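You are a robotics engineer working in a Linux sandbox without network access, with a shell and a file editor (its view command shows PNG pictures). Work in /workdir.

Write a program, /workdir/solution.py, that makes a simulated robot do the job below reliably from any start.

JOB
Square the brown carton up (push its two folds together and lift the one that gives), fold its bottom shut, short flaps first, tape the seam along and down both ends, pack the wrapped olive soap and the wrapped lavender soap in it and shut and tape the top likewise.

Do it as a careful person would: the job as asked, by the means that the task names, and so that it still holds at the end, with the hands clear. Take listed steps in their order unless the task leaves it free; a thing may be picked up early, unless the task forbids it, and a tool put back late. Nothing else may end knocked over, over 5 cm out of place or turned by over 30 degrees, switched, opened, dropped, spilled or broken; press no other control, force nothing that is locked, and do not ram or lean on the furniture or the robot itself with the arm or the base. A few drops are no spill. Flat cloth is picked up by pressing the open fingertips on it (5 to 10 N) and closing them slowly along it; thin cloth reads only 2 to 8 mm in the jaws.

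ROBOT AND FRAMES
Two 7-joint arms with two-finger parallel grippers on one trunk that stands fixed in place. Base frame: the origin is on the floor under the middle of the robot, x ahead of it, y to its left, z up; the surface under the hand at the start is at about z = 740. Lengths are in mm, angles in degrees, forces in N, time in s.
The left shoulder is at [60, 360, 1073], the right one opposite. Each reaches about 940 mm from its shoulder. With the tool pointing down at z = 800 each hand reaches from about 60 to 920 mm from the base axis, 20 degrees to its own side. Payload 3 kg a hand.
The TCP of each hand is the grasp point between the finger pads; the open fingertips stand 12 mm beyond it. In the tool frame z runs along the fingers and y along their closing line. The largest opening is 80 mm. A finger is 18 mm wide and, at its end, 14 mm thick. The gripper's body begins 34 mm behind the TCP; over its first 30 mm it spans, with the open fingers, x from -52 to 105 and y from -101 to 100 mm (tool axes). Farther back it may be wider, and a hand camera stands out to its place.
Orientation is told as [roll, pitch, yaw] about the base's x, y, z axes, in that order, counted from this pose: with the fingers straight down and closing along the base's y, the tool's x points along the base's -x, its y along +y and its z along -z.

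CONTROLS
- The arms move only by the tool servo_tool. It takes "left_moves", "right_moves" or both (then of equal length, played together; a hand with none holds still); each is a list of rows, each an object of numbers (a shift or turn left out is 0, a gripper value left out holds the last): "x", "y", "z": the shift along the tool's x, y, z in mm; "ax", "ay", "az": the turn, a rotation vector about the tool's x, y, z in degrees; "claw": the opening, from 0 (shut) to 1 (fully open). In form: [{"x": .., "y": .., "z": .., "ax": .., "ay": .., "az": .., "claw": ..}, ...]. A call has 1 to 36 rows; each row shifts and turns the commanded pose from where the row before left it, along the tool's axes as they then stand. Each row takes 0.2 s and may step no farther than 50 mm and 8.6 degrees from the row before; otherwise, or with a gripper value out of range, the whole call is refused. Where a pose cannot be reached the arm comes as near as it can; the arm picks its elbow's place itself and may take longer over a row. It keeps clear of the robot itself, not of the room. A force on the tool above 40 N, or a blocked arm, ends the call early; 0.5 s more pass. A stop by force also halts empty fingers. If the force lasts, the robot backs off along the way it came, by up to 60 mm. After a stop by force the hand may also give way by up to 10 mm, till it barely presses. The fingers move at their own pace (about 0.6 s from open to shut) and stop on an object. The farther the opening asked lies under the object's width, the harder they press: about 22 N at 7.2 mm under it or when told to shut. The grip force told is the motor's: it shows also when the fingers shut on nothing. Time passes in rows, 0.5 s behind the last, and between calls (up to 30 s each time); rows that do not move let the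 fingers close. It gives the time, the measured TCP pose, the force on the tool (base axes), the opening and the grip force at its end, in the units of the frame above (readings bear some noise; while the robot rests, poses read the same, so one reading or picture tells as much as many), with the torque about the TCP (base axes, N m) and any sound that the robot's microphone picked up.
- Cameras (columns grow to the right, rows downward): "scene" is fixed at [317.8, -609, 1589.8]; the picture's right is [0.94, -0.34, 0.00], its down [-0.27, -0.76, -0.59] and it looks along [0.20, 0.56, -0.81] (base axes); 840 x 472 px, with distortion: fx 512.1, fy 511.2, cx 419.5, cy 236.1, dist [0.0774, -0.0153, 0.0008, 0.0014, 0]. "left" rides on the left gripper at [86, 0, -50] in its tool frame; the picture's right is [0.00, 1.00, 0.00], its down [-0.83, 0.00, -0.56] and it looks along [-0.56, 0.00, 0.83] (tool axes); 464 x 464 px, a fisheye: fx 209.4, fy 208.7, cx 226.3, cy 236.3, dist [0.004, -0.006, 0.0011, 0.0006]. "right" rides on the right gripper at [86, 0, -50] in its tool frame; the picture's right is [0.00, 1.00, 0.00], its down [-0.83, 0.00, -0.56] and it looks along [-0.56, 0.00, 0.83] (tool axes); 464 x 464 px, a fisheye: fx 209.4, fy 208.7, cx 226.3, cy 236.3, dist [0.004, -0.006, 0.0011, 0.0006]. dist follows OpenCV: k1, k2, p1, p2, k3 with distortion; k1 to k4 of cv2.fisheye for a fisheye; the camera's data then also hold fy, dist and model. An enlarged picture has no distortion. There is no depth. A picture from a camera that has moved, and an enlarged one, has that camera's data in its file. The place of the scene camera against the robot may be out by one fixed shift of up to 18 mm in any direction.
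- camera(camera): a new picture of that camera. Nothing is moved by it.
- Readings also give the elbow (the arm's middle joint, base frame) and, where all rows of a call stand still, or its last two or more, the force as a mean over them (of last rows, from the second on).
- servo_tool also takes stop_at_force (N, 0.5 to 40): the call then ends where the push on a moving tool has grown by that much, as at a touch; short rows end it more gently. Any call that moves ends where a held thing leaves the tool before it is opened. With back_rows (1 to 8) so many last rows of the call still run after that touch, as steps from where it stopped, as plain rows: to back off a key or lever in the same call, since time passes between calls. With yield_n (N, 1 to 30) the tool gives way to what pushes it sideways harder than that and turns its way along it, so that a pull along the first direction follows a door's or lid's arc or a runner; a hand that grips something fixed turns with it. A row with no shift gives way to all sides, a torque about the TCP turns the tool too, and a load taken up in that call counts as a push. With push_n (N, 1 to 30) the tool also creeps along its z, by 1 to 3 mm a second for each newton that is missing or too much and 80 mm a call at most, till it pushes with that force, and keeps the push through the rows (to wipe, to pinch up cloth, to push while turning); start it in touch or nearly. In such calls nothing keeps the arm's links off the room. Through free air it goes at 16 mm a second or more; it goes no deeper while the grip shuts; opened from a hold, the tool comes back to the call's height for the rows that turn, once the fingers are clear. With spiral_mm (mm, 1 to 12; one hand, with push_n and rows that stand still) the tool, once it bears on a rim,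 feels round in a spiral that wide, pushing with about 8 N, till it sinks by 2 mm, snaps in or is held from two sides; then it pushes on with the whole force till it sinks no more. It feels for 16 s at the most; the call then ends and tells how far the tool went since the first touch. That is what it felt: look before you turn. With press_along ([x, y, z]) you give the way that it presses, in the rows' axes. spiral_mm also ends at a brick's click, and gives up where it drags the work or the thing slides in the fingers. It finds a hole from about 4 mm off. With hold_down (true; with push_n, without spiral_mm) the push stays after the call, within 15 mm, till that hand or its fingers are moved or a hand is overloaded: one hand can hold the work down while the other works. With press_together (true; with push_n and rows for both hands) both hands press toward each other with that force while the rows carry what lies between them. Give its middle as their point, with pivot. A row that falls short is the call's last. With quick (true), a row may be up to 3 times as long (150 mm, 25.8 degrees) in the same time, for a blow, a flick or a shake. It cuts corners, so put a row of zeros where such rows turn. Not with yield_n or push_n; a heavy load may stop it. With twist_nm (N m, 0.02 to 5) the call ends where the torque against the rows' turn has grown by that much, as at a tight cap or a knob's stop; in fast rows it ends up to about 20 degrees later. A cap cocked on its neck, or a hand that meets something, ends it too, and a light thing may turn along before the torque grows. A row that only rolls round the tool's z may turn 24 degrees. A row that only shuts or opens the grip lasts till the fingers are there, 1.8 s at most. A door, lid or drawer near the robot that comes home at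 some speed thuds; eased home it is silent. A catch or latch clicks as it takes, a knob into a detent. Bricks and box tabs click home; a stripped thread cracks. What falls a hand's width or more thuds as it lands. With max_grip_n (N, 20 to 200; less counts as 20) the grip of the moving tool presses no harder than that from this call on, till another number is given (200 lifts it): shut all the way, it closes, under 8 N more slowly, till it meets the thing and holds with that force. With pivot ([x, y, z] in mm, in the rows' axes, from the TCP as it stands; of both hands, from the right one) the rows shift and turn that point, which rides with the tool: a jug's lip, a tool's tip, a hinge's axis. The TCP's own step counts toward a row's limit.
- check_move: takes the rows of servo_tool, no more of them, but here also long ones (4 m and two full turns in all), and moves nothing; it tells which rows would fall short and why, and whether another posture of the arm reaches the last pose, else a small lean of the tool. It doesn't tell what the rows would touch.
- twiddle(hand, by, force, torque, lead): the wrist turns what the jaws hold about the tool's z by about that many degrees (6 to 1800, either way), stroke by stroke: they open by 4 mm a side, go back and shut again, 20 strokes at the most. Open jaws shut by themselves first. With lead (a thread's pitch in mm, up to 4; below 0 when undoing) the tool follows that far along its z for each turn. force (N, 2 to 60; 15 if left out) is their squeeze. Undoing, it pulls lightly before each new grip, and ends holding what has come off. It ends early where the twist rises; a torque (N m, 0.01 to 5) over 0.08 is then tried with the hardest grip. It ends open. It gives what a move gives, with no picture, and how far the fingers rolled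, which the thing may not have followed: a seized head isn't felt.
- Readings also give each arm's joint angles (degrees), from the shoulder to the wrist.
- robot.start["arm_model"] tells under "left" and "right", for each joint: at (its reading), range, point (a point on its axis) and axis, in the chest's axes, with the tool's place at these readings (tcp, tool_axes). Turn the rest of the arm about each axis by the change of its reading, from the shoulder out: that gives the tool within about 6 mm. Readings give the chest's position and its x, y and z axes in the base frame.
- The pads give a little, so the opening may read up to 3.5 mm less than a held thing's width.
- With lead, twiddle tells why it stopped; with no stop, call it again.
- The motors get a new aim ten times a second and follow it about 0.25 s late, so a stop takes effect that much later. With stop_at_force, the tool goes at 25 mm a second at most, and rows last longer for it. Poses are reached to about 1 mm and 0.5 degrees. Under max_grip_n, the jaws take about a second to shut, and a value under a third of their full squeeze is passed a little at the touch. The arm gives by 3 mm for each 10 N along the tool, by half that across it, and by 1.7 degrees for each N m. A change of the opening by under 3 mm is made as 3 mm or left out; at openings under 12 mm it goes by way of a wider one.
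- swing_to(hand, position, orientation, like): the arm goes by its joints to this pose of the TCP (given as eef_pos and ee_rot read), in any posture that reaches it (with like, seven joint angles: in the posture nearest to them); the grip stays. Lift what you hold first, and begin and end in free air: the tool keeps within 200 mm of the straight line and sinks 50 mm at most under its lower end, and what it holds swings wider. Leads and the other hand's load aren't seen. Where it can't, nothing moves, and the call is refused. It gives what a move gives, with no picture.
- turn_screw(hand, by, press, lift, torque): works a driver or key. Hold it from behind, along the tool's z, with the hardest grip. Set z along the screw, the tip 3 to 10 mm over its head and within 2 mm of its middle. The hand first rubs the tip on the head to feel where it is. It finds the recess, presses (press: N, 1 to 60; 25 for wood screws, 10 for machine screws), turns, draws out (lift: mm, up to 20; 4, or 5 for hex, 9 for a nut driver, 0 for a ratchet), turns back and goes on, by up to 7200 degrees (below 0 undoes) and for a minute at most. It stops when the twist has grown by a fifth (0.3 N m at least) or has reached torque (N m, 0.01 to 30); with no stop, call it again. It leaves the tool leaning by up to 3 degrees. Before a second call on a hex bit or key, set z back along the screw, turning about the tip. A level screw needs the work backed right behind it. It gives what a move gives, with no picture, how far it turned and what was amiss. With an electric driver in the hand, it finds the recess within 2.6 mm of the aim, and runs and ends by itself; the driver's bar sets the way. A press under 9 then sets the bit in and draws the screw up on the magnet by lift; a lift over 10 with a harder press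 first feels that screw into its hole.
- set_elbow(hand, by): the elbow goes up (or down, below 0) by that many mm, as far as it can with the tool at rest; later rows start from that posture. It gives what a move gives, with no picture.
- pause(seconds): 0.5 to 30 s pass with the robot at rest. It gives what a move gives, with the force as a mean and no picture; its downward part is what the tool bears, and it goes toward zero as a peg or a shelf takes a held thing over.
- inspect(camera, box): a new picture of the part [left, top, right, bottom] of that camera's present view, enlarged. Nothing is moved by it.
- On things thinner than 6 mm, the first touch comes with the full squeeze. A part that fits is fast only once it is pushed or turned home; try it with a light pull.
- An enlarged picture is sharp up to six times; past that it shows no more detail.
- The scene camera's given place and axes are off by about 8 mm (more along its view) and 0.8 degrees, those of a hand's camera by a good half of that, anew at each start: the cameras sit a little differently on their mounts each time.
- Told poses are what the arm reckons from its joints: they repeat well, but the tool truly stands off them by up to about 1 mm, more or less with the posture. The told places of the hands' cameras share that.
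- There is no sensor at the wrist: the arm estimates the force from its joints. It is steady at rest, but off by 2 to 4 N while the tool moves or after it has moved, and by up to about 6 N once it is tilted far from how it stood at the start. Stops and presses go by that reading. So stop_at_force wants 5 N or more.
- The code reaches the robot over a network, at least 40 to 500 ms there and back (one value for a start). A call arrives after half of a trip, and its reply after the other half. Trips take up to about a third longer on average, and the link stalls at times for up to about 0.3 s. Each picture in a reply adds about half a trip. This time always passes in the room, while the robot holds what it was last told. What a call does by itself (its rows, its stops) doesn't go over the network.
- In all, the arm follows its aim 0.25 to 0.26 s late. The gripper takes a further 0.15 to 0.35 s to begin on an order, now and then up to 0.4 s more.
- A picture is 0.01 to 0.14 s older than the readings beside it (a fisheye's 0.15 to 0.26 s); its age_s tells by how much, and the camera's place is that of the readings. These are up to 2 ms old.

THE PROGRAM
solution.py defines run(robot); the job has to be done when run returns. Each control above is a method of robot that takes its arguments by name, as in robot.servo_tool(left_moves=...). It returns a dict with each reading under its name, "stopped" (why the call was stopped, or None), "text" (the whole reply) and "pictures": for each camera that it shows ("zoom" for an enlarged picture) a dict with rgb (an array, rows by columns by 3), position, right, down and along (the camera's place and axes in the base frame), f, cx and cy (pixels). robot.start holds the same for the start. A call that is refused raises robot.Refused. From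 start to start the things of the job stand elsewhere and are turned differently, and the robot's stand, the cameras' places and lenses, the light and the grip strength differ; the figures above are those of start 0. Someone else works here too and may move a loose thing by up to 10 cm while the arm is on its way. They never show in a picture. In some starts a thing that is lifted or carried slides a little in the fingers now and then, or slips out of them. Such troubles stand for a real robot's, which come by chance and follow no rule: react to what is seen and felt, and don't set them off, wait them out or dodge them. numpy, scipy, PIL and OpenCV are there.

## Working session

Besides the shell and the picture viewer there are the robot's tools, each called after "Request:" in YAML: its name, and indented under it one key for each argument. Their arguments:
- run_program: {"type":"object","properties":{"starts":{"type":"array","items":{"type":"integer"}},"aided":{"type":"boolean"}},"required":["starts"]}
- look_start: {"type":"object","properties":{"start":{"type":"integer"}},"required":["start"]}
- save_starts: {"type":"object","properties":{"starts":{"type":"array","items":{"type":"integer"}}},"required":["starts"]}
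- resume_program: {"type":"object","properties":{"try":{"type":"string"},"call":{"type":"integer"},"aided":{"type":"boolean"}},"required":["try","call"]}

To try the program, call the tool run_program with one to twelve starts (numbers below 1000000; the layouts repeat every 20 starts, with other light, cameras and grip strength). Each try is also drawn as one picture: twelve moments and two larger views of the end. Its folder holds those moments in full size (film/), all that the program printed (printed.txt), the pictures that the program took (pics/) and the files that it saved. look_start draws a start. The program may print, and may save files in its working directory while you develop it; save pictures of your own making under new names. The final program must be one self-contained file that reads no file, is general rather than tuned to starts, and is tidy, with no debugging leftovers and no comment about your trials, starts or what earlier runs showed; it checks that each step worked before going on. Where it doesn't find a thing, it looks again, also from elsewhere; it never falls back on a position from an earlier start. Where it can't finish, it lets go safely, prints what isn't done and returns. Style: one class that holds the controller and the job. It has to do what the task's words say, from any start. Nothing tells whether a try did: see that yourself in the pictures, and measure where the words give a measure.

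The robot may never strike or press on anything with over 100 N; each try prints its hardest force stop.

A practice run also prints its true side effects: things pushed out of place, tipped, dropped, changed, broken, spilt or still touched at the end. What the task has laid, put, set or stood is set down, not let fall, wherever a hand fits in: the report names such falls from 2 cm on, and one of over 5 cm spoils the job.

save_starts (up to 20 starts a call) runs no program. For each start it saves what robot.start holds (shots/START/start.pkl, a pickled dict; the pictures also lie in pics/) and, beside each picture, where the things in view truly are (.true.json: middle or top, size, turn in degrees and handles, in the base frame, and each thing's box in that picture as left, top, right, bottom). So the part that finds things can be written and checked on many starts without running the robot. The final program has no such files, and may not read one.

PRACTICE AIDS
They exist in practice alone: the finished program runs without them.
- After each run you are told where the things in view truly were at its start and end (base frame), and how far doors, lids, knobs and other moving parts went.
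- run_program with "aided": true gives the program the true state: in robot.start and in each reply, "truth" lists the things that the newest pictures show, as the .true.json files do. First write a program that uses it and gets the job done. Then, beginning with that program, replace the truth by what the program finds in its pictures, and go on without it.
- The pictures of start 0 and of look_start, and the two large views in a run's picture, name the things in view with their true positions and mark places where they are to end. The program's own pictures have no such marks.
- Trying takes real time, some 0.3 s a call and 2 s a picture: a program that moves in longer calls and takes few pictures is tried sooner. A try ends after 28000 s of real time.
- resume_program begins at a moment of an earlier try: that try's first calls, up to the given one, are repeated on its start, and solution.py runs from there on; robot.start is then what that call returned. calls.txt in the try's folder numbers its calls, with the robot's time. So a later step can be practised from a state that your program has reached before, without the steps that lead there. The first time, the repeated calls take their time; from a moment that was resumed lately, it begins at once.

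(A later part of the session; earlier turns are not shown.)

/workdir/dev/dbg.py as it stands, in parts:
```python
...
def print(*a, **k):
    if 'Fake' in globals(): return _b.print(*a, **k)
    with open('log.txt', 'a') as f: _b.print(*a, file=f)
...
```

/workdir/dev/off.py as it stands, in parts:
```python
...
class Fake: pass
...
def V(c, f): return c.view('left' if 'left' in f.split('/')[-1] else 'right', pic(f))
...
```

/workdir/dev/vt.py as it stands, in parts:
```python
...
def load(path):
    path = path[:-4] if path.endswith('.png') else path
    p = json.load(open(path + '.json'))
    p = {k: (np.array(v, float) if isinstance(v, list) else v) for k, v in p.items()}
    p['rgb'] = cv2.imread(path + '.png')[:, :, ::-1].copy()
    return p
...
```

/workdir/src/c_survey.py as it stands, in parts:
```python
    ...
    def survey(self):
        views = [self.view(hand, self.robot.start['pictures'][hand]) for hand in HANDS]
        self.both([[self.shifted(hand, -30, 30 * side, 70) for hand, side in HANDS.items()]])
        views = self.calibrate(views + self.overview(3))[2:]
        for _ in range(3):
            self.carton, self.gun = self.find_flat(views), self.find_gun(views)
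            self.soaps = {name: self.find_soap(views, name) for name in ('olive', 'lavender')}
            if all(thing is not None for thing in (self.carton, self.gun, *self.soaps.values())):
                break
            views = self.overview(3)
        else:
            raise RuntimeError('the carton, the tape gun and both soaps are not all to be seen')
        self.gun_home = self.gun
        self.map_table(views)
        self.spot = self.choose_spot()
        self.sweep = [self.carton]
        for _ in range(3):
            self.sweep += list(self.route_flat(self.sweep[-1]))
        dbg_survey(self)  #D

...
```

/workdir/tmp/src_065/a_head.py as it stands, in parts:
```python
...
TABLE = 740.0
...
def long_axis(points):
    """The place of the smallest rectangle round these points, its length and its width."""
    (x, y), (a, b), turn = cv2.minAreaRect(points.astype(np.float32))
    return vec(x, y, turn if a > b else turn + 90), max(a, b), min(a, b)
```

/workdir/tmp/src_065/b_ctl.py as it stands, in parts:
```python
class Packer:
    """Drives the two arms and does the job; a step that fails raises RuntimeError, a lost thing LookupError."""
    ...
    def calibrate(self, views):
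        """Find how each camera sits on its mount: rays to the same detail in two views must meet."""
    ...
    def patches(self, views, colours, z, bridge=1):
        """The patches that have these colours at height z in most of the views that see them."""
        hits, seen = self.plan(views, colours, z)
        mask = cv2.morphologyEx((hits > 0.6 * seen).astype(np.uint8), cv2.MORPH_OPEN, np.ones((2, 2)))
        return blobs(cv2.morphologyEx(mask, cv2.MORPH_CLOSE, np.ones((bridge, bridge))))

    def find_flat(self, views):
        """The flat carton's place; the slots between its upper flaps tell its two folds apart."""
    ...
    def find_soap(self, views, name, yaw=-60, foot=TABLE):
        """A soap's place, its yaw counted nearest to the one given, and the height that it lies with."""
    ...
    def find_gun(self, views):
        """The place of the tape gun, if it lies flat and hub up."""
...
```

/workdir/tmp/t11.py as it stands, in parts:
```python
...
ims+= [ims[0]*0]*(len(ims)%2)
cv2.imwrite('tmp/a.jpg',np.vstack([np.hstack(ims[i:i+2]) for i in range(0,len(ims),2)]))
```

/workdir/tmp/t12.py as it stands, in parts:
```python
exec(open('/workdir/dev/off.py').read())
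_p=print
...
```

```bash
cd /workdir; cat src/d_square.py src/e_shut.py
```

```text
    # ---- squaring the carton up ----

    def see_flat(self):
        for attempt in range(3):
            if attempt == 0:
                self.both([[(vec(self.carton[0], self.carton[1] + side * 170, 1000), leaning(hand, 10))
                            for hand, side in HANDS.items()]], opening=0)
            found = self.find_flat(self.overview(attempt + 1) if attempt else self.look(*HANDS))
            if found is not None:
                self.carton = found
                dbg_flat(self)  #D
                return
        raise RuntimeError('the flat carton cannot be found')

    def route_flat(self, start):
        """Places for the flat carton to slide through: to where it has room to turn, round, and on to the spot."""
        goal = self.spot[:2] - (0, END_WALL / 2)
        turn = wrap(-90 - start[2])
        part = turn / max(1, math.ceil(abs(turn) / 70))

        def route(via, spacing):
            way = [start, vec(*via, start[2]), vec(*via, start[2] + part)]
            way += [vec(*goal, start[2] + part)] * int(part == turn)
            return np.vstack([start] + [np.linspace(a, b, 2 + int(max(abs(b - a) / spacing)))[1:]
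                                        for a, b in zip(way, way[1:])])

        def merit(via):
            lack = [min(room(self.obstacles, place, (-186, 186), (-127, 127)) - 20,
                        room(self.ground, place, (-60, 60), (-60, 60)), 0) for place in route(via, (40, 40, 12))[1:]]
            return 5 * sum(lack) - np.linalg.norm(via - goal)

        vias = [goal + (x, y) for x in range(-120, 61, 20) for y in range(-100, 41, 20)]
        return route(max(vias, key=merit), (9, 9, 2.5))

    def slide_flat(self):
        """Press on the flat carton with a fingertip of each hand and slide it to the work spot."""
        for _ in range(7):
            self.see_flat()
            off = placed(self.carton, (-END_WALL / 2, 0, 0))[:2] - self.spot[:2]
            if np.linalg.norm(off) < 15 and abs(wrap(self.carton[2] + 90)) < 4:
                self.sweep = []
                return
            way = self.route_flat(self.carton)
            print('route', way[0], way[-1])  #D
            middle = (way[0][2] + way[-1][2]) / 2
            toward = rot(Z, -middle) @ Y
            far = min(160 / max(abs(toward[0]), 0.01), 105 / max(abs(toward[1]), 0.01))

            holds = {'left': toward * far, 'right': toward * (far - 210)}
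            if np.linalg.norm(placed(way[0], holds['left'])[:2] - SHOULDERS['left']) > 850:
                holds, way = {'right': toward * (far - 40)}, way[:15]

            def pressing(places, height):
                return {hand: [stretched(hand, placed(place, hold + Z * height), rot(Z, place[2] - middle) @ leaning(hand, 0))
                               for place in places] for hand, hold in holds.items()}

            for height, step in ((150, 35), (30, 35), (13, 4)):
                self.need(self.move(**pressing(way[:1], height), step=step, opening=0), 'the flat carton is out of reach')
            self.move(**pressing([way[0]] * 8, 13), loaded=True, push_n=10)
            dbg(self, 'pressed'); dbg_q(self, 'q')  #D
            self.move(**pressing(way[1:], 13), loaded=True, push_n=10)
            dbg(self, 'slid'); dbg_q(self, 'q')  #D
            self.move(**{hand: [self.shifted(hand, 0, 0, 80)] for hand in holds}, step=20)
            self.carton = way[-1]
        raise RuntimeError('the flat carton does not slide to the work spot')

    def watch(self, middle, height):
        """Views of the carton from above its left and its right side."""
        for hand, side in HANDS.items():
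            self.swing(hand, (vec(middle[0], middle[1] + side * 160, height + 220), leaning(hand, 15)))
        return self.look(*HANDS)

    def see_tube(self):
        """Find the lying carton anew: its place and the angle of its end walls."""
        for _ in range(3):
            views = self.watch(self.tube, TABLE + 150)
            fits = [self.fit(views, ['card'], tube_shape, (*self.tube[:3], angle), (15, 15, 4, 10)) for angle in (85, 45, 8)]
            found, grade = max(fits, key=lambda f: f[1])
            print('tube', found, round(grade, 2), dbg_true('brown carton'), TRUTH.get('brown carton right wall', {}).get('now'))  #D
            if grade > 0.7:
                self.tube = found
                return
            self.rise()
            for patch in self.patches(self.overview(2), ['card'], TABLE + 50, bridge=4)[:1]:
                self.tube[:2] = patch.mean(0) + (0, 35)
        raise RuntimeError('the lying carton cannot be found')

    def see_lying(self):
        if self.tube is not None:
            self.see_tube()
            self.carton = vec(*placed(self.tube, (END_WALL / 2, 0, 0))[:2], self.tube[2])

    def square_up(self):
        """Push the two folds together, lift the one that gives, and fold on past square so that it stays."""
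        flat = self.tube is None or self.tube[3] < 12
        if flat:
            self.slide_flat()
            self.tube = vec(*placed(self.carton, (-END_WALL / 2, 0, 0))[:2], self.carton[2], 2.3)
        place, turn = self.tube, rot(Z, self.tube[2] + 90)

        def stop(push, angle):
            lean = np.interp(angle, (20, 30, 60), (5, 8, 20))
            return tip(placed(place, (push - 130, 0, 0.8 * (lean - 5))), turn @ leaning('left', lean), (9, 0, 12))

        def fold(push, angle, press, lean=None):
            lean = lean or np.interp(angle, (30, 88), (15, 35))
            corner = (110 + END_WALL * cos(angle) - push, 0, 7 + END_WALL * sin(angle) - press)
            return tip(placed(place, corner), turn @ leaning('right', -lean), (-9, 0, 1.3))

        def folds(push, angle, press=0):
            return stop(push, angle), fold(push, angle, press)

        apart = folds(-12, place[3])
        self.both([[raised(pose, height) for pose in apart] for height in (120 if flat else 200, 15)], opening=80)
        self.both([[raised(pose, 3) for pose in apart]], step=5)
        self.both([apart], step=0.6, loaded=True)
        push = 9
        for _ in range(2 * int(flat)):
            self.both([folds(push, place[3])], step=3, loaded=True)
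            dbg(self, f'squeezed {push:.1f}')  #D
            push = min(push + (29 - self.squeeze()) / 2.2, 20)
        self.need(not flat or self.squeeze() > 12, 'the folds are not between the fingers')
        # angle of the end walls, squeeze let out, press from above
        stages = ((6, 0, 0), (12, 2, 0), (20, 5, 1), (30, 7, 1), (45, 8, 1), (60, 9, 2), (75, 9, 2), (88, 10, 6))
        for angle, ease, press in stages:
            if angle > place[3]:
                self.both([folds(push - ease, angle, press)], step=5, loaded=True)
        self.go('left', self.shifted('left', 0, 40, 20), self.shifted('left', 0, 170, 200), step=20)
        self.go('right', *[fold(-36, angle, 6, 42) for angle in (104, 114, 122)], step=6, loaded=True)
        self.feel('right', *[fold(-36, angle, 6, 42) for angle in (128, 135, 142)], force=15, step=5, loaded=True)
        dbg(self, 'limit')  #D
        self.go('right', *[fold(-30, angle, -2, 35) for angle in range(125, 70, -10)], step=8)
        self.go('right', self.shifted('right', 0, -40, 100))
        self.tube[1] -= 30
        self.see_tube()
        self.need(self.tube[3] > 70, 'the carton does not stay square')

    # ---- turning the carton ----

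    def see_standing(self, long_angle, short_angle):
        """Find the standing carton anew; its upper flaps are thought to stand at these angles. Gives the views."""
        for _ in range(3):
            views = self.watch(self.carton, self.rim)
            found, grade = self.fit(views, ['card', 'roll'],
                                    lambda p: standing_shape(p, self.rim, min(p[3], 90), short_angle, p[4]),
                                    (*self.carton[:3], long_angle, 0), (12, 12, 5, -10, 6))
            dbg_standing(self, found, grade)  #D
            if grade > 0.7:
                self.carton, self.flap_angle, self.skew = found[:3], *found[3:]
                return views
            self.rise()
            for patch in self.patches(self.overview(2), ['card', 'roll'], self.rim, bridge=4)[:1]:
                x, y, yaw = long_axis(patch)[0]
                self.carton = vec(x, y, self.carton[2] + wrap(yaw - self.carton[2], 180))
        raise RuntimeError('the carton does not stand as it should')

    def pinch(self, middle, half, yaw, roll, tilt=0):
        """The carton between the left fingertips, which are its pivot, and the open right ones, which roll it."""
        turn = rot(Z, yaw)
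        return (tip(middle + turn @ Y * half, turn @ leaning('left', 55), (-9, 0, 12)),
                tip(middle - turn @ Y * half, turn @ rot(X, -tilt) @ level(roll), (9 * min(tilt, 1), 0, 12)))

    def take_carton(self, middle, half, yaw, roll, tilt=0):
        """Bring the hands down on both sides of the carton and press it between them."""
        self.go('right', (middle + (0, -160 - half, 210), level(-90 if roll > -120 else roll)), opening=80)
        self.jaws(0, 'left')
        self.both([self.pinch(middle + Z * 140, half + 85, yaw, roll), self.pinch(middle, half + 20, yaw, roll, tilt)])
        loose = self.squeeze()
        self.both([self.pinch(middle, half - 4.5, yaw, roll, tilt)], step=4, loaded=True)
        dbg(self, f'pinched {loose:.1f} {self.squeeze():.1f}')  #D
        self.need(self.squeeze() > loose + 3, 'the carton is not between the hands')

    def leave_carton(self, middle, half, yaw, roll, tilt=0):
        """Set the pressed carton down and take the hands away."""
        self.both([self.pinch(middle + Z * height, half - 4.5, yaw, roll, tilt) for height in (35, 0)], step=6, loaded=True)
        dbg(self, 'down')  #D
        self.both([self.pinch(middle, half + 20, yaw, roll, tilt)], step=5, loaded=True)
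        self.both([self.pinch(middle + Z * 75, half + 85, yaw, min(roll, 30)),
                   self.pinch(middle + Z * 230, half + 130, yaw, -90)])

    def stand_on_top(self):
        """A quarter turn that brings the bottom flaps up."""
        yaw = wrap(self.tube[2] + 90)
        middle = placed(self.tube, (END_WALL / 2 * cos(self.tube[3]), 0, 88))
        self.take_carton(middle, HALF_LENGTH, yaw, -25)
        self.both([self.pinch(middle + Z * 80, HALF_LENGTH - 4.5, yaw, roll) for roll in (-25, 20, 65)], step=10, loaded=True)
        self.leave_carton(vec(*middle[:2], TABLE + FLAP + HEIGHT / 2), HALF_LENGTH, yaw, 65)
        self.carton = vec(*placed((*middle[:2], yaw), (-10, 0, 0))[:2], yaw - 90)
        self.see_standing(0, 0)

    def off_spot(self):
        return np.linalg.norm(self.carton[:2] - self.spot[:2]) > 45 or abs(self.carton[2] - self.spot[2]) > 16

    def steer(self):
        """Take the carton by a long flap and slide it round till it stands on the work spot, its seam along x."""
        start = vec(*self.carton[:2], wrap(self.carton[2] + 45, 180) - 45)

        def by_flap(place, height=0):
            return placed(place, (0, HALF_WIDTH - 2, FLAP - 15 + height), self.rim), down(place[2])

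        self.go('right', self.shifted('right', 0, -150, 0))
        self.go('left', by_flap(start, 80), opening=45)
        self.go('left', by_flap(start), step=15)
        self.jaws(0, 'left')
        dbg(self, f"flap held {self.width('left')}")  #D
        self.need(self.width('left') > 1.5, 'the fingers miss the flap')
        self.go('left', *[by_flap(place) for place in np.linspace(start, self.spot, 16)[1:]], step=15, loaded=True)
        self.let_go('left', 40, 80)
        self.carton = self.spot.copy()
        self.see_standing(0, 0)
        self.need(not self.off_spot(), 'the carton is not on the work spot')

    def regain(self, long_angle, short_angle):
        """Find the standing carton, and put it back on the work spot if it has strayed."""
        self.see_standing(long_angle, short_angle)
        self.carton[2] = wrap(self.carton[2], 180)
        if self.off_spot():
            start, goal = (placed(place, (0, 0, 5 - HEIGHT / 2), self.rim) for place in (self.carton, self.spot))
            self.take_carton(start, HALF_WIDTH, self.carton[2], 0, 18)
            self.both([self.pinch(start + Z * 35, HALF_WIDTH - 4.5, self.carton[2], 0, 18)], step=6, loaded=True)
            self.leave_carton(goal - Z, HALF_WIDTH, self.spot[2], 0, 18)
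            self.carton = self.spot.copy()
            self.see_standing(long_angle, short_angle)

    # ---- folding the flaps ----

    def at(self, along, across, height):
        """A point over the standing carton: along its seam, to the left of it, above its rim."""
        return placed(self.carton, (along, across, height), self.rim)

    def mirrored(self, across, height, lean, along=0):
        return [tip(self.at(side * along, side * across, height), rot(Z, self.carton[2]) @ leaning(hand, lean))
                for hand, side in HANDS.items()]

    def spread_long_flaps(self):
        """Bend the long flaps outward, so that a hand fits between them, and draw the walls square by them."""
        shear = 75 * sin(self.skew)

        def pushing(angle, along):
            return self.mirrored(66 + 46 * sin(angle), 46 * cos(angle) + 4 * sin(angle), 20, along)

        square = -2 * np.sign(shear)
        self.both([self.mirrored(50, 120, 20, shear)], opening=0)
        self.both([self.mirrored(50, 46, 20, shear)], step=15)
        self.both([pushing(angle, np.interp(angle, (15, 60), (shear, square))) for angle in np.linspace(0, 85, 15)],
                  step=8, loaded=True)
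        dbg(self, 'spread')  #D
        self.both([pushing(angle, square) for angle in (70, 50, 25)] + [self.mirrored(90, 130, 20)], step=12, loaded=True)
        self.see_standing(-42, 0)
        self.need(self.flap_angle < -25, 'the long flaps do not stay open')

    def fold_short_flaps(self):
        """Stroke both short flaps in at once, so far past flat that they spring back to flat.

        Each hand works with its inner finger and holds against the other: the carton slides easily.
        """
        def fingers(out, height):
            return [tip(self.at(side * out, 0, height), rot(Z, self.carton[2]) @ rot(Y, side * 10) @ leaning(hand, 0),
                        (0, -54, 12)) for hand, side in HANDS.items()]

        def stroking(angle):
            radius = 62 - angle * 0.26
            return fingers(111.5 - radius * sin(angle) + 2 * cos(angle), radius * cos(angle) + 2 * sin(angle) - 4)

        self.both([fingers(135, 130), fingers(130, 60)], opening=80)
        dbg_q(self, 'q')  #D
        self.both([stroking(angle) for angle in range(0, 91, 10)] + [fingers(72, -36)], step=7, loaded=True)
        dbg(self, 'stroked')  #D
        self.both([fingers(90, -36)], step=4, loaded=True)
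        dbg(self, 'creased')  #D
        self.both([fingers(72, -36), fingers(72, 25), fingers(90, 130)], step=12, loaded=True)
        self.see_standing(-42, 90)

    def fold_long_flaps(self):
        """Push both long flaps up from outside and down flat; they go down only if the short ones lie flat."""
        def pushing(angle):
            radius = 48 - angle / 20
            return self.mirrored(76 - radius * sin(angle) + 8 * cos(angle), radius * cos(angle) + 6 * sin(angle), 25)

        self.both([self.mirrored(165, 130, 25), self.mirrored(160, 48, 25)], opening=0)
        self.both([pushing(angle) for angle in np.linspace(0, 90, 16)] + [self.mirrored(32, 0, 25)], step=7, loaded=True)
        dbg(self, 'long')  #D
        self.both([pushing(angle) for angle in (80, 65, 50, 30)] + [self.mirrored(100, 130, 25)], step=12, loaded=True)
        self.see_standing(48, 90)
        self.need(self.flap_angle > 37, 'the long flaps do not fold in')

    def fold_flaps(self):
        def fold():
            self.fold_short_flaps()
            self.fold_long_flaps()

        def open_again():
            self.regain(0, 90)
            if self.flap_angle > -25:
                self.spread_long_flaps()

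        self.persist(fold, open_again)
```

```bash
cd /workdir; cat src/f_tape.py; cat dev/off.py; cat dev/p.sh dev/s.sh; ls runs/065_start51 runs/065_start51/pics
```

```text
    # ---- handling the tape gun ----

    def gun_grip(self, place, height=0):
        return placed(place, GUN_GRIP) + Z * height, down(place[2]) @ rot(Y, -GUN_LEAN)

    def see_gun(self):
        self.gun = self.search('right', self.find_gun, self.gun, ahead=70, retrieve=self.retrieve_gun)
        print('gun', self.gun, dbg_true('red tape gun'))  #D

    def from_carton(self, point):
        """The level way to this point from the nearest part of the standing carton."""
        local = rot(Z, -self.carton[2]) @ (point - self.at(0, 0, 0))
        return rot(Z, self.carton[2]) @ (local - local.clip(-vec(HALF_LENGTH, HALF_WIDTH, np.inf), (HALF_LENGTH, HALF_WIDTH, np.inf)))

    def hand_for(self, point):
        """The hand that gets at this point of the table, with the carton standing between the two."""
        on_the_right = (point - self.at(0, 0, 0)) @ rot(Z, self.carton[2]) @ Y < 0
        in_reach = np.linalg.norm(point[:2] - SHOULDERS['right']) < 840
        return 'right' if on_the_right and in_reach or point[1] < -150 else 'left'

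    def retrieve_gun(self):
        """Find a gun that has fallen, and help it toward lying ready to be taken; gives its place then."""
        self.see_standing(60, 90)
        views = self.overview(3)
        near = self.spot_gun(views)
        if near is None:
            return None
        for hand in HANDS:
            self.park(hand)
        hand = self.hand_for(near)
        for turn in (60, 0, -60):
            self.hover(hand, vec(*near[:2], heading(near[:2] - SHOULDERS[hand]) + turn), -80, height=330, tilt=0)
            views += self.look(hand)
        self.park(hand)
        place = self.find_fallen_gun([view for view in views if view['hand'] == hand], near)
        print('fallen', hand, place, TRUTH.get('red tape gun', {}).get('centre'))  #D
        if place is None:
            return None
        origin, turn = gun_pose(place, *place[3:])
        place, end = vec(*origin[:2], heading(turn[:, 0])), origin + turn @ (-132, -17, 29)
        if end[2] < TABLE + 120 and min(np.linalg.norm(self.from_carton(point)) for point in (origin, end)) < 100:
            return self.drag_gun_clear(origin, turn)
        if turn[2, 2] > 0.93 and -100 < place[2] < 110 and self.hand_for(origin + 40 * Y) == 'right':
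            return place
        return self.lay_gun_flat(origin, turn) if self.hand_for(end) == 'right' else self.lift_gun_over(origin, turn)

    def drag_gun_clear(self, origin, turn):
        """Press a fingertip on the roll of a gun that lies by the carton, and slide it to where a hand has room."""
        def merit(shift):
            place = vec(*(origin + shift)[:2], heading(turn[:, 0]))
            gap = min(np.linalg.norm(self.from_carton(origin + shift + along * turn[:, 0])) for along in (-150, 0, 150))
            lack = min(room(self.ground, place, (-60, 100), (-40, 40)), room(self.fixtures, place, (-153, 153), (-62, 62)), 20)
            reach = np.linalg.norm(top[:2] + shift[:2] - SHOULDERS[hand])
            return min(gap, 130) + 3 * lack - max(reach - 760, 0) - 0.1 * shift[1]

        top = vec(*(origin + turn @ (30, 0, 26))[:2], np.vstack(gun_parts()[1:3]).dot(turn[2]).max() + origin[2])
        hand = self.hand_for(top)
        shift = max((rot(Z, angle) @ X * 150 for angle in range(0, 360, 20)), key=merit)
        print('drag', hand, top, shift)  #D
        rotation = down(heading(-self.from_carton(top))) @ rot(Y, -15)
        self.swing(hand, (overhead(hand, top, 300), rotation))
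        self.jaws(0, hand)
        self.feel(hand, tip(top + Z * 60, rotation), tip(top - Z * 15, rotation), force=7, step=5)
        self.move(**{hand: [self.aim[hand]] * 4 + [self.shifted(hand, *shift)]}, step=8, loaded=True, push_n=12)
        dbg(self, 'dragged'); dbg_q(self, 'q')  #D

    def take_handle(self, hand, point, rotation):
        """Grip the handle of a fallen gun at this point."""
        grip = stretched(hand, vec(*point[:2], max(point[2], TABLE + 17)) + rotation @ FINGERTIP, rotation)
        near = grip[0] - 60 * grip[1][:, 2], grip[1]
        self.swing(hand, (overhead(hand, near[0], 300), grip[1]))
        self.jaws(70, hand)
        self.need(not self.feel(hand, near, grip, force=12, step=5), 'the fingers do not get to the fallen gun')
        self.jaws(0, hand)
        dbg(self, f'handle taken {self.width(hand)}'); dbg_q(self, 'q')  #D
        self.need(17 < self.width(hand) < 50, 'the fingers miss the fallen gun')

    def lift_gun_over(self, origin, turn):
        """Take the gun with the left hand, just as it lies, over the carton to the right hand's side."""
        handle, goal = turn[:, 0], self.lying_beside()
        rotation = axes(handle * handle[2] - Z, -handle) @ rot(Y, -GUN_LEAN)
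        self.take_handle('left', origin + turn @ (-54, -17, 29), rotation)
        self.go('left', self.shifted('left', 0, 0, 80), (overhead('left', origin, 320), rotation), step=20)
        over = placed(goal, (-54, -17, 320)), rot(Z, goal[2] - heading(handle)) @ rotation
        self.need(self.glide('left', over, step=20), 'the left hand does not get through')
        self.put_down('left')
        self.park('left')
        return goal

    def lay_gun_flat(self, origin, turn):
        """Hang a fallen gun from the end of its handle, where it swivels, and draw it out on the table hub up.

        One that was taken edgewise comes down on its roll, and is then tipped over.
        """
        edgewise = abs(turn[2, 1]) > abs(turn[2, 2])
        closing = heading(turn[:, 2 if edgewise else 1])
        end = origin + turn @ (-132, -17, 29)
        # The camera is to face the carton, and not to stand out over it, where the wrist allows.
        yaw = max(closing + 90, closing - 90,
                  key=lambda yaw: cos(yaw - heading(self.carton[:2] - end[:2])) - 3 * (abs(wrap(yaw - 75)) > 150))
        goal = self.lying_beside() - vec(0, 25, 0)
        print('lay flat', edgewise, closing, yaw, goal)  #D

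        def hanging(along, height, pitch=0, roll=0):
            return (placed(goal, (along, -17 - roll, height)),
                    rot(Z, goal[2]) @ rot(Y, -pitch) @ rot(X, roll) @ down(90 - wrap(closing - yaw)))

        self.take_handle('right', end, down(yaw))
        self.go('right', (overhead('right', origin + 40 * turn[:, 0], 300), down(yaw)), step=20)
        dbg_gun(self, 'hung')  #D
        self.need(self.glide('right', hanging(200, 300), step=20), 'the right hand does not get through')
        self.go('right', hanging(200, 300, -25), hanging(200, 300, 35), step=20)
        dbg_gun(self, 'leant'); dbg_q(self, 'q')  #D
        self.go('right', *[hanging(200 - 330 * sin(angle), 288 * cos(angle), np.interp(angle, (35, 70), (35, 0)))
                           for angle in range(0, 71, 10)], step=15)
        self.go('right', *[hanging(-130, 70), hanging(-130, 70, 0, 48)] if edgewise else [hanging(-130, 32)], step=6)
        dbg_gun(self, 'laid'); dbg_q(self, 'q')  #D
        self.jaws(70, 'right')
        position, rotation = self.pose('right')
        self.go('right', (position - 120 * rotation[:, 2], rotation), step=20)
        return goal

    def pick_gun(self):
        self.go('right', self.gun_grip(self.gun, 70), opening=56)
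        self.need(not self.feel('right', self.gun_grip(self.gun), force=12, step=5), 'the gun is not where it was')
        self.jaws(0, 'right')
        print('grip', self.state['right_grip_force'])  #D
        self.need(17 < self.width('right') < 28, 'the fingers miss the gun')
        self.gun_slip = 0.0

    def handle_gap(self):
        """How far the gun's handle is from the camera of the hand that holds it, going by how wide it looks."""
        view, = self.look('right')
        handle = (view['grey'] < 12) | (likeness(view['chroma'], ['red']) > 0)
        width = np.sum(handle[100:160, 55:405].mean(0) > 0.7)
        print('seat', width, round(11 / math.tan(max(width, 1) / 2 / view['focal'][0]), 1))  #D
        return 11 / math.tan(max(width, 1) / 2 / view['focal'][0])

    def roller(self, along, height, lean, across=0, tilt=0):
        """The gun's roller by the carton, its handle leaning toward the robot and tilted to the left."""
        offset = TOOL_DOWN @ (vec(*GUN_ROLLER) - GUN_GRIP + X * self.gun_slip)
        position, rotation = tip(self.at(along, across, height), rot(Z, self.carton[2]) @ rot(X, -tilt) @ level(-lean), offset)
        return position, rotation @ rot(Y, -GUN_LEAN)

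    def standing_up(self):
        """Poses that raise the gun's handle beside the carton; the roller stays just over the table."""
        return [self.roller(along + across * sin(self.carton[2]), TABLE + 46 - self.rim, 0, across, tilt)
                for along, across, tilt in ((0, -490, 90), (10, -400, 55), (40, -260, 30))]

    def lying_beside(self):
        """The gun's place before it is stood up."""
        yaw = self.carton[2] - 90
        return vec(*placed((*self.standing_up()[0][0][:2], yaw), -vec(*GUN_GRIP))[:2], yaw)

    def carry_gun(self, start, turn_at, goal):
        """Carry the gun level and just over the table."""
        turning = [vec(*turn_at[:2], yaw) for yaw in np.linspace(start[2], goal[2], 3)]
        self.go('right', *[self.gun_grip(place, 20) for place in (start, *turning, goal)], step=20)

    def lay_gun(self, start):
        self.carry_gun(start, self.gun_home, self.gun_home)
        self.feel('right', self.gun_grip(self.gun_home, -1), force=10, step=5)
        self.let_go('right', 56, 150)
        self.gun = self.gun_home

    def return_gun(self):
        """See that the gun lies where it was found, wherever it is now."""
        if self.grips('left'):
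            self.put_down('left')
        self.rise()
        self.park('left')
        for _ in range(4):
            position, rotation = self.pose('right')
            if self.grips('right') and rotation[2, 2] < -0.6:
                self.put_down('right')
            elif self.grips('right'):
                self.go('right', (vec(*position[:2], self.rim + 240), rotation), self.roller(0, 50, 0, -180, 20),
                        *self.standing_up()[::-1], step=25)
                self.lay_gun(self.lying_beside())
            self.see_gun()
            if np.abs(self.gun - self.gun_home).max() < 12:
                return
            self.pick_gun()
            self.lay_gun(self.gun)
        raise RuntimeError('the tape gun does not get back to its place')

    # ---- taping ----

    def holding(self, along, across, height):
        """The left fingertips astride the seam, the wrist leaning out toward the nearer end."""
        return tip(self.at(along, across, height), rot(Z, self.carton[2]) @ rot(Y, 2.5 + along / 11) @ TOOL_DOWN)

    def hold_flaps(self, along, height):
        self.go('left', self.holding(along, 0, height), opening=70)
        self.go('left', self.holding(along, 0, 25), step=8)
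        self.go('left', self.holding(along, 0, 2), step=5, loaded=True, opening=58)
        self.go('left', *[self.aim['left']] * 6, loaded=True, push_n=18, hold_down=True)

    def roll(self, points, lean, step, paying_out=False):
        """Take the roller through these points by the seam; tape that is paid out must be heard to leave the roll."""
        self.heard.clear()
        self.go('right', *[self.roller(along, height, lean) for along, height in points], step=step, loaded=True)
        dbg_gun(self, f'rolled to {points[-1]}')  #D
        self.need('rip' in self.heard or not paying_out, 'the tape does not take hold')

    def roll_tape(self, tail):
        """Roll tape up the far end from this height, along the seam and down the near end.

        The roller bears on the far end through the grip, so a weak grip has to be driven farther against it.
        """
        grip, more = self.width('right'), np.interp(self.state['right_grip_force'], (20, 36), (16, 0))
        self.roll(((130, tail), (112, tail), (105 - more, -6), (113, 20), (104, 20)), 0, 3.5, paying_out=True)
        self.need(self.feel('right', self.roller(104, 0, 0), force=7, step=1.5, loaded=True),
                  'the roller does not meet the carton')
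        self.gun_slip += self.pose('right')[0][2] - self.roller(104, 13.5, 0)[0][2]
        dbg_gun(self, f'touch {self.gun_slip:.1f}')  #D
        self.roll(((104, 11), (20, 11)), 0, 8, paying_out=True)
        self.need(self.width('right') < grip + 2, 'the roller is caught')
        self.go('left', self.holding(-85, 0, 30), self.holding(-55, 140, 60), self.holding(80, 190, 70), step=20)
        self.roll(((-30, 11), (-100, 11)), 10, 10, paying_out=True)
        self.go('right', *[self.roller(-100, 11.5, lean) for lean in range(16, 77, 5)], step=20, loaded=True)
        self.hold_flaps(80, 30)
        dbg_q(self, 'q')  #D
        self.roll(((-116, 11.5), (-124, 9), (-129, 2), (-127, -4), (-119, -3), (-116, tail + 11)), 76, 4.5)
        self.cut_tape(tail + 19)

    def cut_tape(self, height):
        """Raise the handle, the roller bearing on the near end, till the blade meets the tape."""
        self.go('right', self.roller(-113, height - 5, 66), self.roller(-110, height - 1, 57), step=5, loaded=True)
        self.heard.clear()
        for lean in range(52, 35, -4):
            self.go('right', self.roller(-108, height, lean), step=4, loaded=True)
            dbg_gun(self, f'blade {lean}')  #D
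            if 'snap' in self.heard:
                break
        self.go('right', self.roller(-155, height, lean), step=8, loaded=True)

    def lay_tape(self):
        """Hold the long flaps down with the left hand and tape them with the right."""
        self.go('right', self.shifted('right', 0, -200, 0))
        self.swing('left', self.holding(-85, 0, 140), elbow_out=20)
        self.hold_flaps(-85, 70)
        dbg(self, 'held', 'right')  #D
        self.see_gun()
        self.need(self.pose('left')[0][2] < self.rim + 17.5, 'the flaps are not held down')
        self.pick_gun()
        seat = self.handle_gap()
        self.carry_gun(self.gun, self.gun, self.lying_beside())
        # The tape on top must stop short of the bottom's.
        tail = -48 if self.rim < TABLE + HEIGHT + 10 else -68
        self.go('right', *self.standing_up(), self.roller(145, tail, 0, -110, 25), self.roller(145, tail, 0), step=22)
        dbg_gun(self, 'start')  #D
        self.need(self.handle_gap() < seat + 9, 'the gun has slid in the fingers')
        self.roll_tape(tail)

    def withdraw_gun(self):
        self.go('right', self.roller(-165, -15, 20), self.roller(-130, -10, 10, -165, 18), *self.standing_up()[::-1], step=25)
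        self.go('left', self.shifted('left', 0, 0, 120), step=25)
        self.lay_gun(self.lying_beside())

    def check_tape(self):
        """See from both ends that tape lies along the seam and down each end: it stands out from the card beside it."""
        self.see_standing(90, 90)
        self.need(self.flap_angle > 62, 'the tape does not hold the flaps')
        turn = rot(Z, self.carton[2] - 35)
        self.both([[(self.at(side * 190, side * 110, 190), turn @ leaning(hand, 18)) for hand, side in HANDS.items()]])
        views = self.look(*HANDS)

        def contrast(view, line):
            points = placed(self.carton, [[(x, y, z) for x, z in line] for y in (-42, -10, 10, 42)], self.rim)
            layers = sample(view, points, 'chroma')[0][..., 1], np.log(sample(view, points, 'grey')[0] + 2.0)
            return np.abs([layer[[1, 2]].mean(0) - layer[[0, 3]].mean(0) for layer in layers]).max(0)

        seam = np.maximum(*(contrast(view, [(x, 2) for x in range(-100, 101, 10)]) for view in views))
        ends = [contrast(view, [(side * HALF_LENGTH, z) for z in range(-12, -37, -6)]) for view, side in zip(views, (1, -1))]
        print('tape', (np.percentile(seam, (0, 50)) * 100).round(), (vec(*ends) * 100).round().tolist())  #D
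        self.need(np.mean(seam > 0.15) > 0.9 and np.all(np.mean(vec(*ends) > 0.06, axis=1) > 0.7), 'the tape has gaps')

    def tape(self):
        def attempt():
            self.lay_tape()
            with contextlib.suppress(RuntimeError):
                self.withdraw_gun()
            self.persist(self.return_gun)
            self.check_tape()

        def start_again():
            self.persist(self.return_gun)
            self.regain(60, 90)

        self.persist(attempt, start_again, tries=7)

import sys, pickle, json, time, glob
exec(''.join(open(f).read() for f in sorted(glob.glob('/workdir/src/*.py'))) + open('/workdir/dev/dbg.py').read())
class Fake: pass
def pic(f):
    p = json.load(open(f[:-4] + '.json')); p['rgb'] = cv2.imread(f)[:, :, ::-1].copy(); return p
def load_run(prefix, stage=None):
    d = sorted(glob.glob(f'/workdir/runs/{prefix}*'))[0]
    r = Fake(); r.start = pickle.load(open('/workdir/shots/0/start.pkl', 'rb')); c = Packer(r)
    if stage: c.__dict__.update(pickle.load(open(glob.glob(f'{d}/state_{stage}_*.pkl')[0], 'rb')))
    fs = [f for f in sorted(glob.glob(d + '/pics/*.png')) if ('left' in f or 'right' in f) and not f.split('/')[-1].startswith('000')]
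    return c, {f.split('/')[-1][:-4]: f for f in fs}
def V(c, f): return c.view('left' if 'left' in f.split('/')[-1] else 'right', pic(f))
def overlay(c, f, parts, size=460, col=(255, 255, 0)):
    v = V(c, f); P = np.vstack(parts); m = (P.min(0) + P.max(0)) / 2; r = np.linalg.norm(P - m, axis=1).max() * 1.15
    R = axes(m - v['position'], v['axes'][:, 0]); fo = size / 2 * np.linalg.norm(m - v['position']) / r
    g = (np.arange(size) - size / 2) / fo; rays = np.stack(np.broadcast_arrays(g[None, :], g[:, None], 1.0), -1) @ R.T
    v['bgr'] = cv2.imread(f); im, shown = sample(v, v['position'] + rays, 'bgr'); im = im.copy(); im[~shown] //= 2
    for p in parts:
        l = (p - v['position']) @ R; uv = l[:, :2] / l[:, 2:] * fo + size / 2
        cv2.polylines(im, [cv2.convexHull(np.rint(uv * 16).astype(np.int32))], True, col, 1, cv2.LINE_AA, 4)
    return im
#!/bin/sh
# compact view of a run's log: p.sh RUNPREFIX_startN [tail-n]
d=$(ls -d /workdir/runs/${1:-*} | tail -1)
f=$d/log.txt; [ -f $f ] || f=$d/printed.txt
grep -v '^\.\.\.\.' $f | tail -${2:-300} | sed -E 's/\.0([],])/\1/g; s/ +/ /g; s/\. / /g; s/\.\]/]/g; s/the force on the tool changed.*/touch/' | cut -c1-200
#!/bin/sh
# troubles of a batch: s.sh RUN
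for d in /workdir/runs/$1*; do echo "#### ${d##*/} $(grep -m1 '^grip' $d/log.txt)"; grep -E 'Trying|FAILED|limit at|left the tool|>>|REFUSED|^tape|grade|packed and' $d/log.txt | grep -v 'heard: snap' | sed -E 's/ +/ /g; s/\.0//g; s/\(the readings.*//; s/; the commanded.*//; s/stopped in //; s/approached as far as the arm can: //' | cut -c1-${2:-130}; done
runs/065_start51:
calls.txt
film
film.png
log.txt
pics
printed.txt
q.txt
solution.py

runs/065_start51/pics:
000_left.json
000_left.png
000_right.json
000_right.png
000_scene.json
000_scene.png
005_left.json
005_left.png
006_right.json
006_right.png
009_left.json
009_left.png
011_right.json
011_right.png
014_left.json
014_left.png
016_right.json
016_right.png
020_left.json
020_left.png
021_right.json
021_right.png
025_left.json
025_left.png
026_right.json
026_right.png
030_left.json
030_left.png
031_right.json
031_right.png
035_left.json
035_left.png
036_right.json
036_right.png
040_left.json
040_left.png
041_right.json
041_right.png
045_left.json
045_left.png
046_right.json
046_right.png
050_left.json
050_left.png
051_right.json
051_right.png
055_left.json
055_left.png
056_right.json
056_right.png
060_left.json
060_left.png
061_right.json
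061_right.png
```

```bash
cd /workdir; cat runs/065_start51/log.txt | head; cat > tmp/t13.py <<'E'
exec(open('/workdir/dev/off.py').read())
d='/workdir/runs/065_start51/pics/'
r=Fake(); r.start=pickle.load(open('/workdir/shots/0/start.pkl','rb')); c=Packer(r)
fs=['000_left','000_right','005_left','006_right','009_left','011_right','014_left','016_right']
vs=[V(c,d+f+'.png') for f in fs]
vs=c.calibrate(vs)[2:]
print(c.table_colour)
print(c.find_flat(vs), c.find_gun(vs), c.find_soap(vs,'olive'), c.find_soap(vs,'lavender'))
ims=[cv2.imread(d+f+'.png') for f in fs[2:]]
cv2.imwrite('tmp/a.jpg', np.vstack([np.hstack(ims[0::2]),np.hstack(ims[1::2])]))
for n in ('olive','lavender'):
    print(n,[(len(p),p.mean(0).round()) for p in c.patches(vs,[n],TABLE+30)])
print([(len(p),long_axis(p)) for p in c.patches(vs,['card'],TABLE+10,4)])
print([(len(p),long_axis(p)) for p in c.patches(vs,['roll','red'],TABLE+40,5)])
E
python3 tmp/t13.py
```

```text
calib 357 767 0.36 [-4.61, 1.92, 0.79, 0.3, 0.64, 0.09, -0.11, 0.88, 1.74, -0.32, -0.22, -0.25]
FAILED the carton, the tape gun and both soaps are not all to be seen ['survey']
q l [ 620.  261. 1120.] q[   4    1   -2  112   31   69 -100] r [ 621. -340. 1120.] q[  15    2  -22  111   30   73 -107]
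Stopping, as the carton, the tape gun and both soaps are not all to be seen. Not done: finding the things, setting the soaps aside, squaring the carton up, folding the bottom shut, taping the bottom, turning the carton over, packing the soaps, folding the top shut, taping the top.
calib 357 767 0.36 [-4.61, 1.92, 0.79, 0.3, 0.64, 0.09, -0.11, 0.88, 1.74, -0.32, -0.22, -0.25]
{'left': array([-0. , -0.2], dtype=float32), 'right': array([-0.1, -0.2], dtype=float32)}
[ 711.6 -123.5  274.6] [ 695.  -488.3   10.6] [525.4 221.3   7.8  40. ] None
olive [(81, array([481., 217.])), (75, array([579., 233.]))]
lavender [(78, array([737., 196.])), (4, array([710., 296.]))]
[(5664, (array([ 718.2, -114. ,   95.2]), 369.7479553222656, 251.3272247314453)), (1799, (array([734., 616., 180.]), 524.0, 116.0)), (562, (array([ 341.7, -398.6,  173.7]), 135.16819763183594, 94.52938842773438)), (184, (array([ 964., -182.,   90.]), 144.0, 32.0)), (108, (array([970., -54.,  90.]), 56.0, 36.0)), (38, (array([ 734.3, -412.8,  176.4]), 68.3666000366211, 14.721275329589844))]
[(1023, (array([ 671. , -470.1,    2.4]), 257.8092041015625, 118.27592468261719)), (44, (array([680., 622., 180.]), 80.0, 8.0)), (10, (array([ 948., -208.,   90.]), 12.0, 8.0)), (7, (array([ 840., -506.,  135.]), 11.31370735168457, 5.656853675842285))]
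```

View /workdir/tmp/a.jpg

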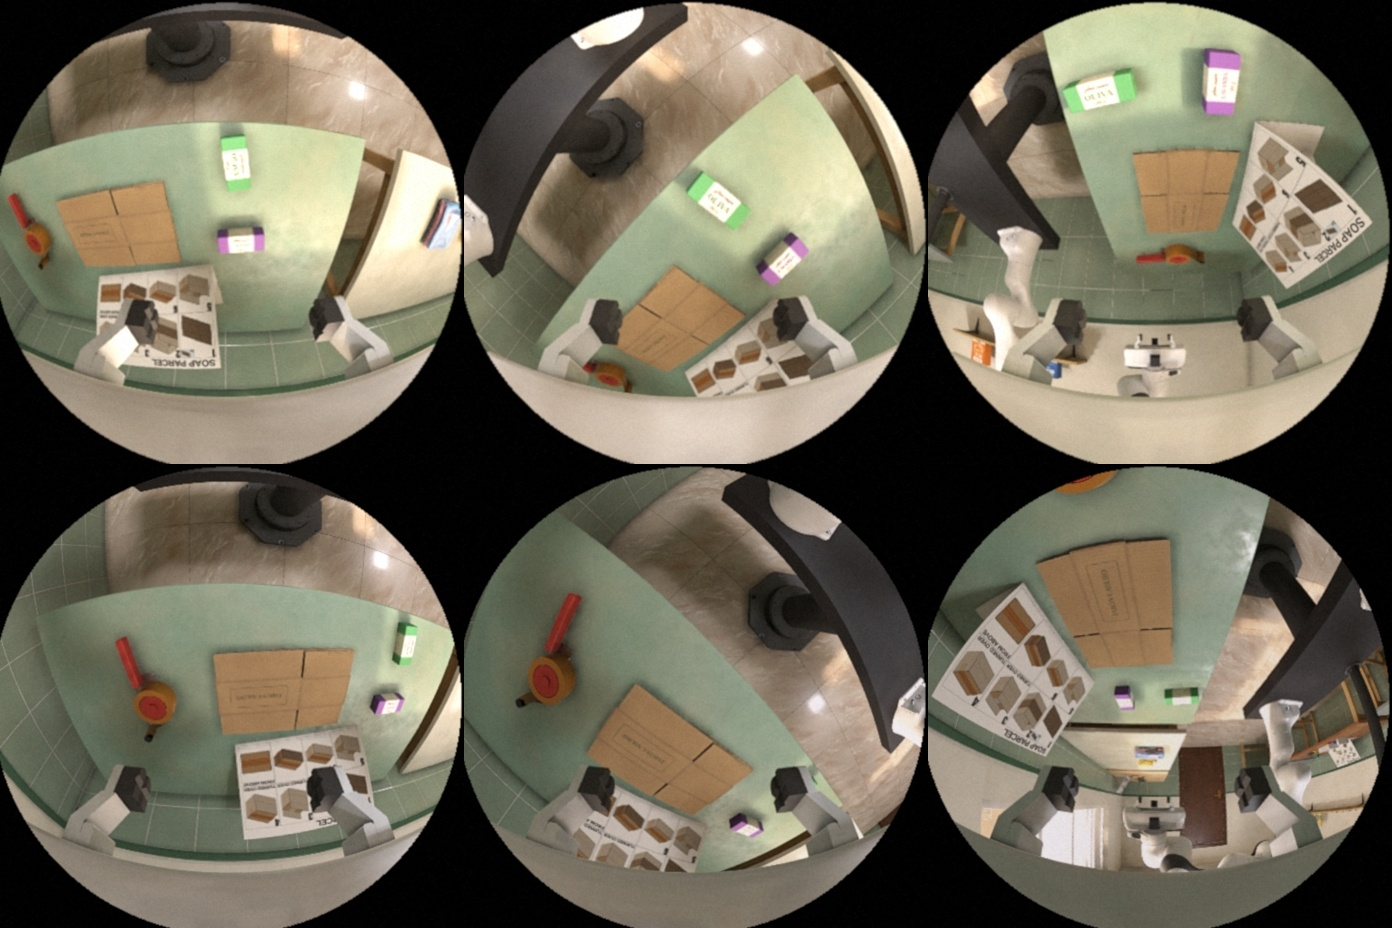

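```bash
cd /workdir; sh dev/p.sh 065_start46 40; ls runs/065_start46/pics | grep png | tail -45 | tr '\n' ' '; python3 -c "
import json,glob
for f in glob.glob('shots/0/pics/*scene*.true.json')+glob.glob('shots/0/*scene*.true.json'):
    for t in json.load(open(f)):
        print({k:t[k] for k in t if k!='box'}) if 'soap' in str(t) else 0
"
```

```text
[129|238s] creased FL [-4 0 -1] FR [ 4 0 -0]
[135] standing [585.2 112.1 7.8 -38.2 1.1] 0.94 
[137|256s] long FL [-4 6 13] FR [ 2 -6 6]
[143] standing [585.3 112.1 7.5 43.4 1.1] 0.96 
== 4 folding the bottom shut call 143
[149|277s] held FL [-4 0 18] FR [-1 1 -1]
gun [ 693.1 -487.6 9.9] None
grip 22.7
seat 252 16.0
[159] start FR [ 1 -2 -10] FL [-4 0 18] w 22.0 
seat 253 15.9
[163] rolled to (104, 20) FR [ 2 0 -8] FL [-4 0 17] w 22.0 rr
 STOP 164 stopped in row 8 (right hand): touch
[164] touch -0.5 FR [ 2 0 -4] FL [-4 0 18] w 22.0 rrr
[165] rolled to (20, 11) FR [2 0 2] FL [-4 -0 17] w 22.0 rr
[167] rolled to (-100, 11) FR [2 0 3] FL [0 0 0] w 22.0 rrr
q l [666 122 932] q[23 31 -3 95 6 63 24] r [ 322 72 1004] q[ 43 -6 7 156 144 61 -59]
[173] rolled to (-116, -57) FR [-5 -2 -8] FL [ 1 -0 18] w 23.4 rr
[175] blade 52 FR [-2 -2 -7] FL [-0 -1 18] w 23.9 
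 >> 176 heard: snap
[176] blade 48 FR [-2 -1 -8] FL [-0 -0 19] w 23.9 s
gun [ 700.5 -490.5 10.1] None
[193] standing [585.7 112.2 8.1 77.7 1 ] 0.95 
tape [43 47] [[36, 38, 41, 39, 35], [32, 33, 33, 30, 29]]
== 5 taping the bottom call 197
[201|406s] pinched 1.1 11.7 FL [-1 12 1] FR [ 2 -11 -2]
[203|419s] down FL [-1 12 6] FR [ 1 -9 1]
[210] standing [591.4 114.7 8.5 -4.2 -2.2] 0.95 
== 6 turning the carton over call 210
[213|438s] spread FL [-3 -2 8] FR [-1 3 4]
[219] standing [590.5 114.4 6.5 -38.9 -2.6] 0.96 
lavender [709.6 420.9 -40.4 40 ] None
park lavender [709.6 420.9 -40.4 40 ] [709.6 420.9 -40.4]
Trying again, as the fingers lose the soap.
[236] standing [590.9 113.6 6.5 -38.7 -2.6] 0.96 
inside None None
inside None None
FAILED a thing cannot be found any more ['pack', 'persist', 'pack_next', 'pack_soap', 'park_soap', 'see_soap', 'search']
q l [ 621 259 1120] q[ 4 1 -2 112 30 69 -100] r [ 621 -340 1120] q[ 0 2 -7 111 30 73 -107]
Stopping, as a thing cannot be found any more Not done: packing the soaps, folding the top shut, taping the top.
295_right.png 299_left.png 300_right.png 304_left.png 305_right.png 308_left.png 309_right.png 312_left.png 313_right.png 317_left.png 318_right.png 321_left.png 322_right.png 326_left.png 327_right.png 331_left.png 332_right.png 335_left.png 336_right.png 339_left.png 340_right.png 344_left.png 345_right.png 349_left.png 350_right.png 353_left.png 354_right.png 358_left.png 359_right.png 362_left.png 363_right.png 366_left.png 367_right.png 371_left.png 372_right.png 376_left.png 377_right.png 380_left.png 381_right.png 385_left.png 386_right.png 389_left.png 390_right.png 393_left.png 394_right.png 
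```

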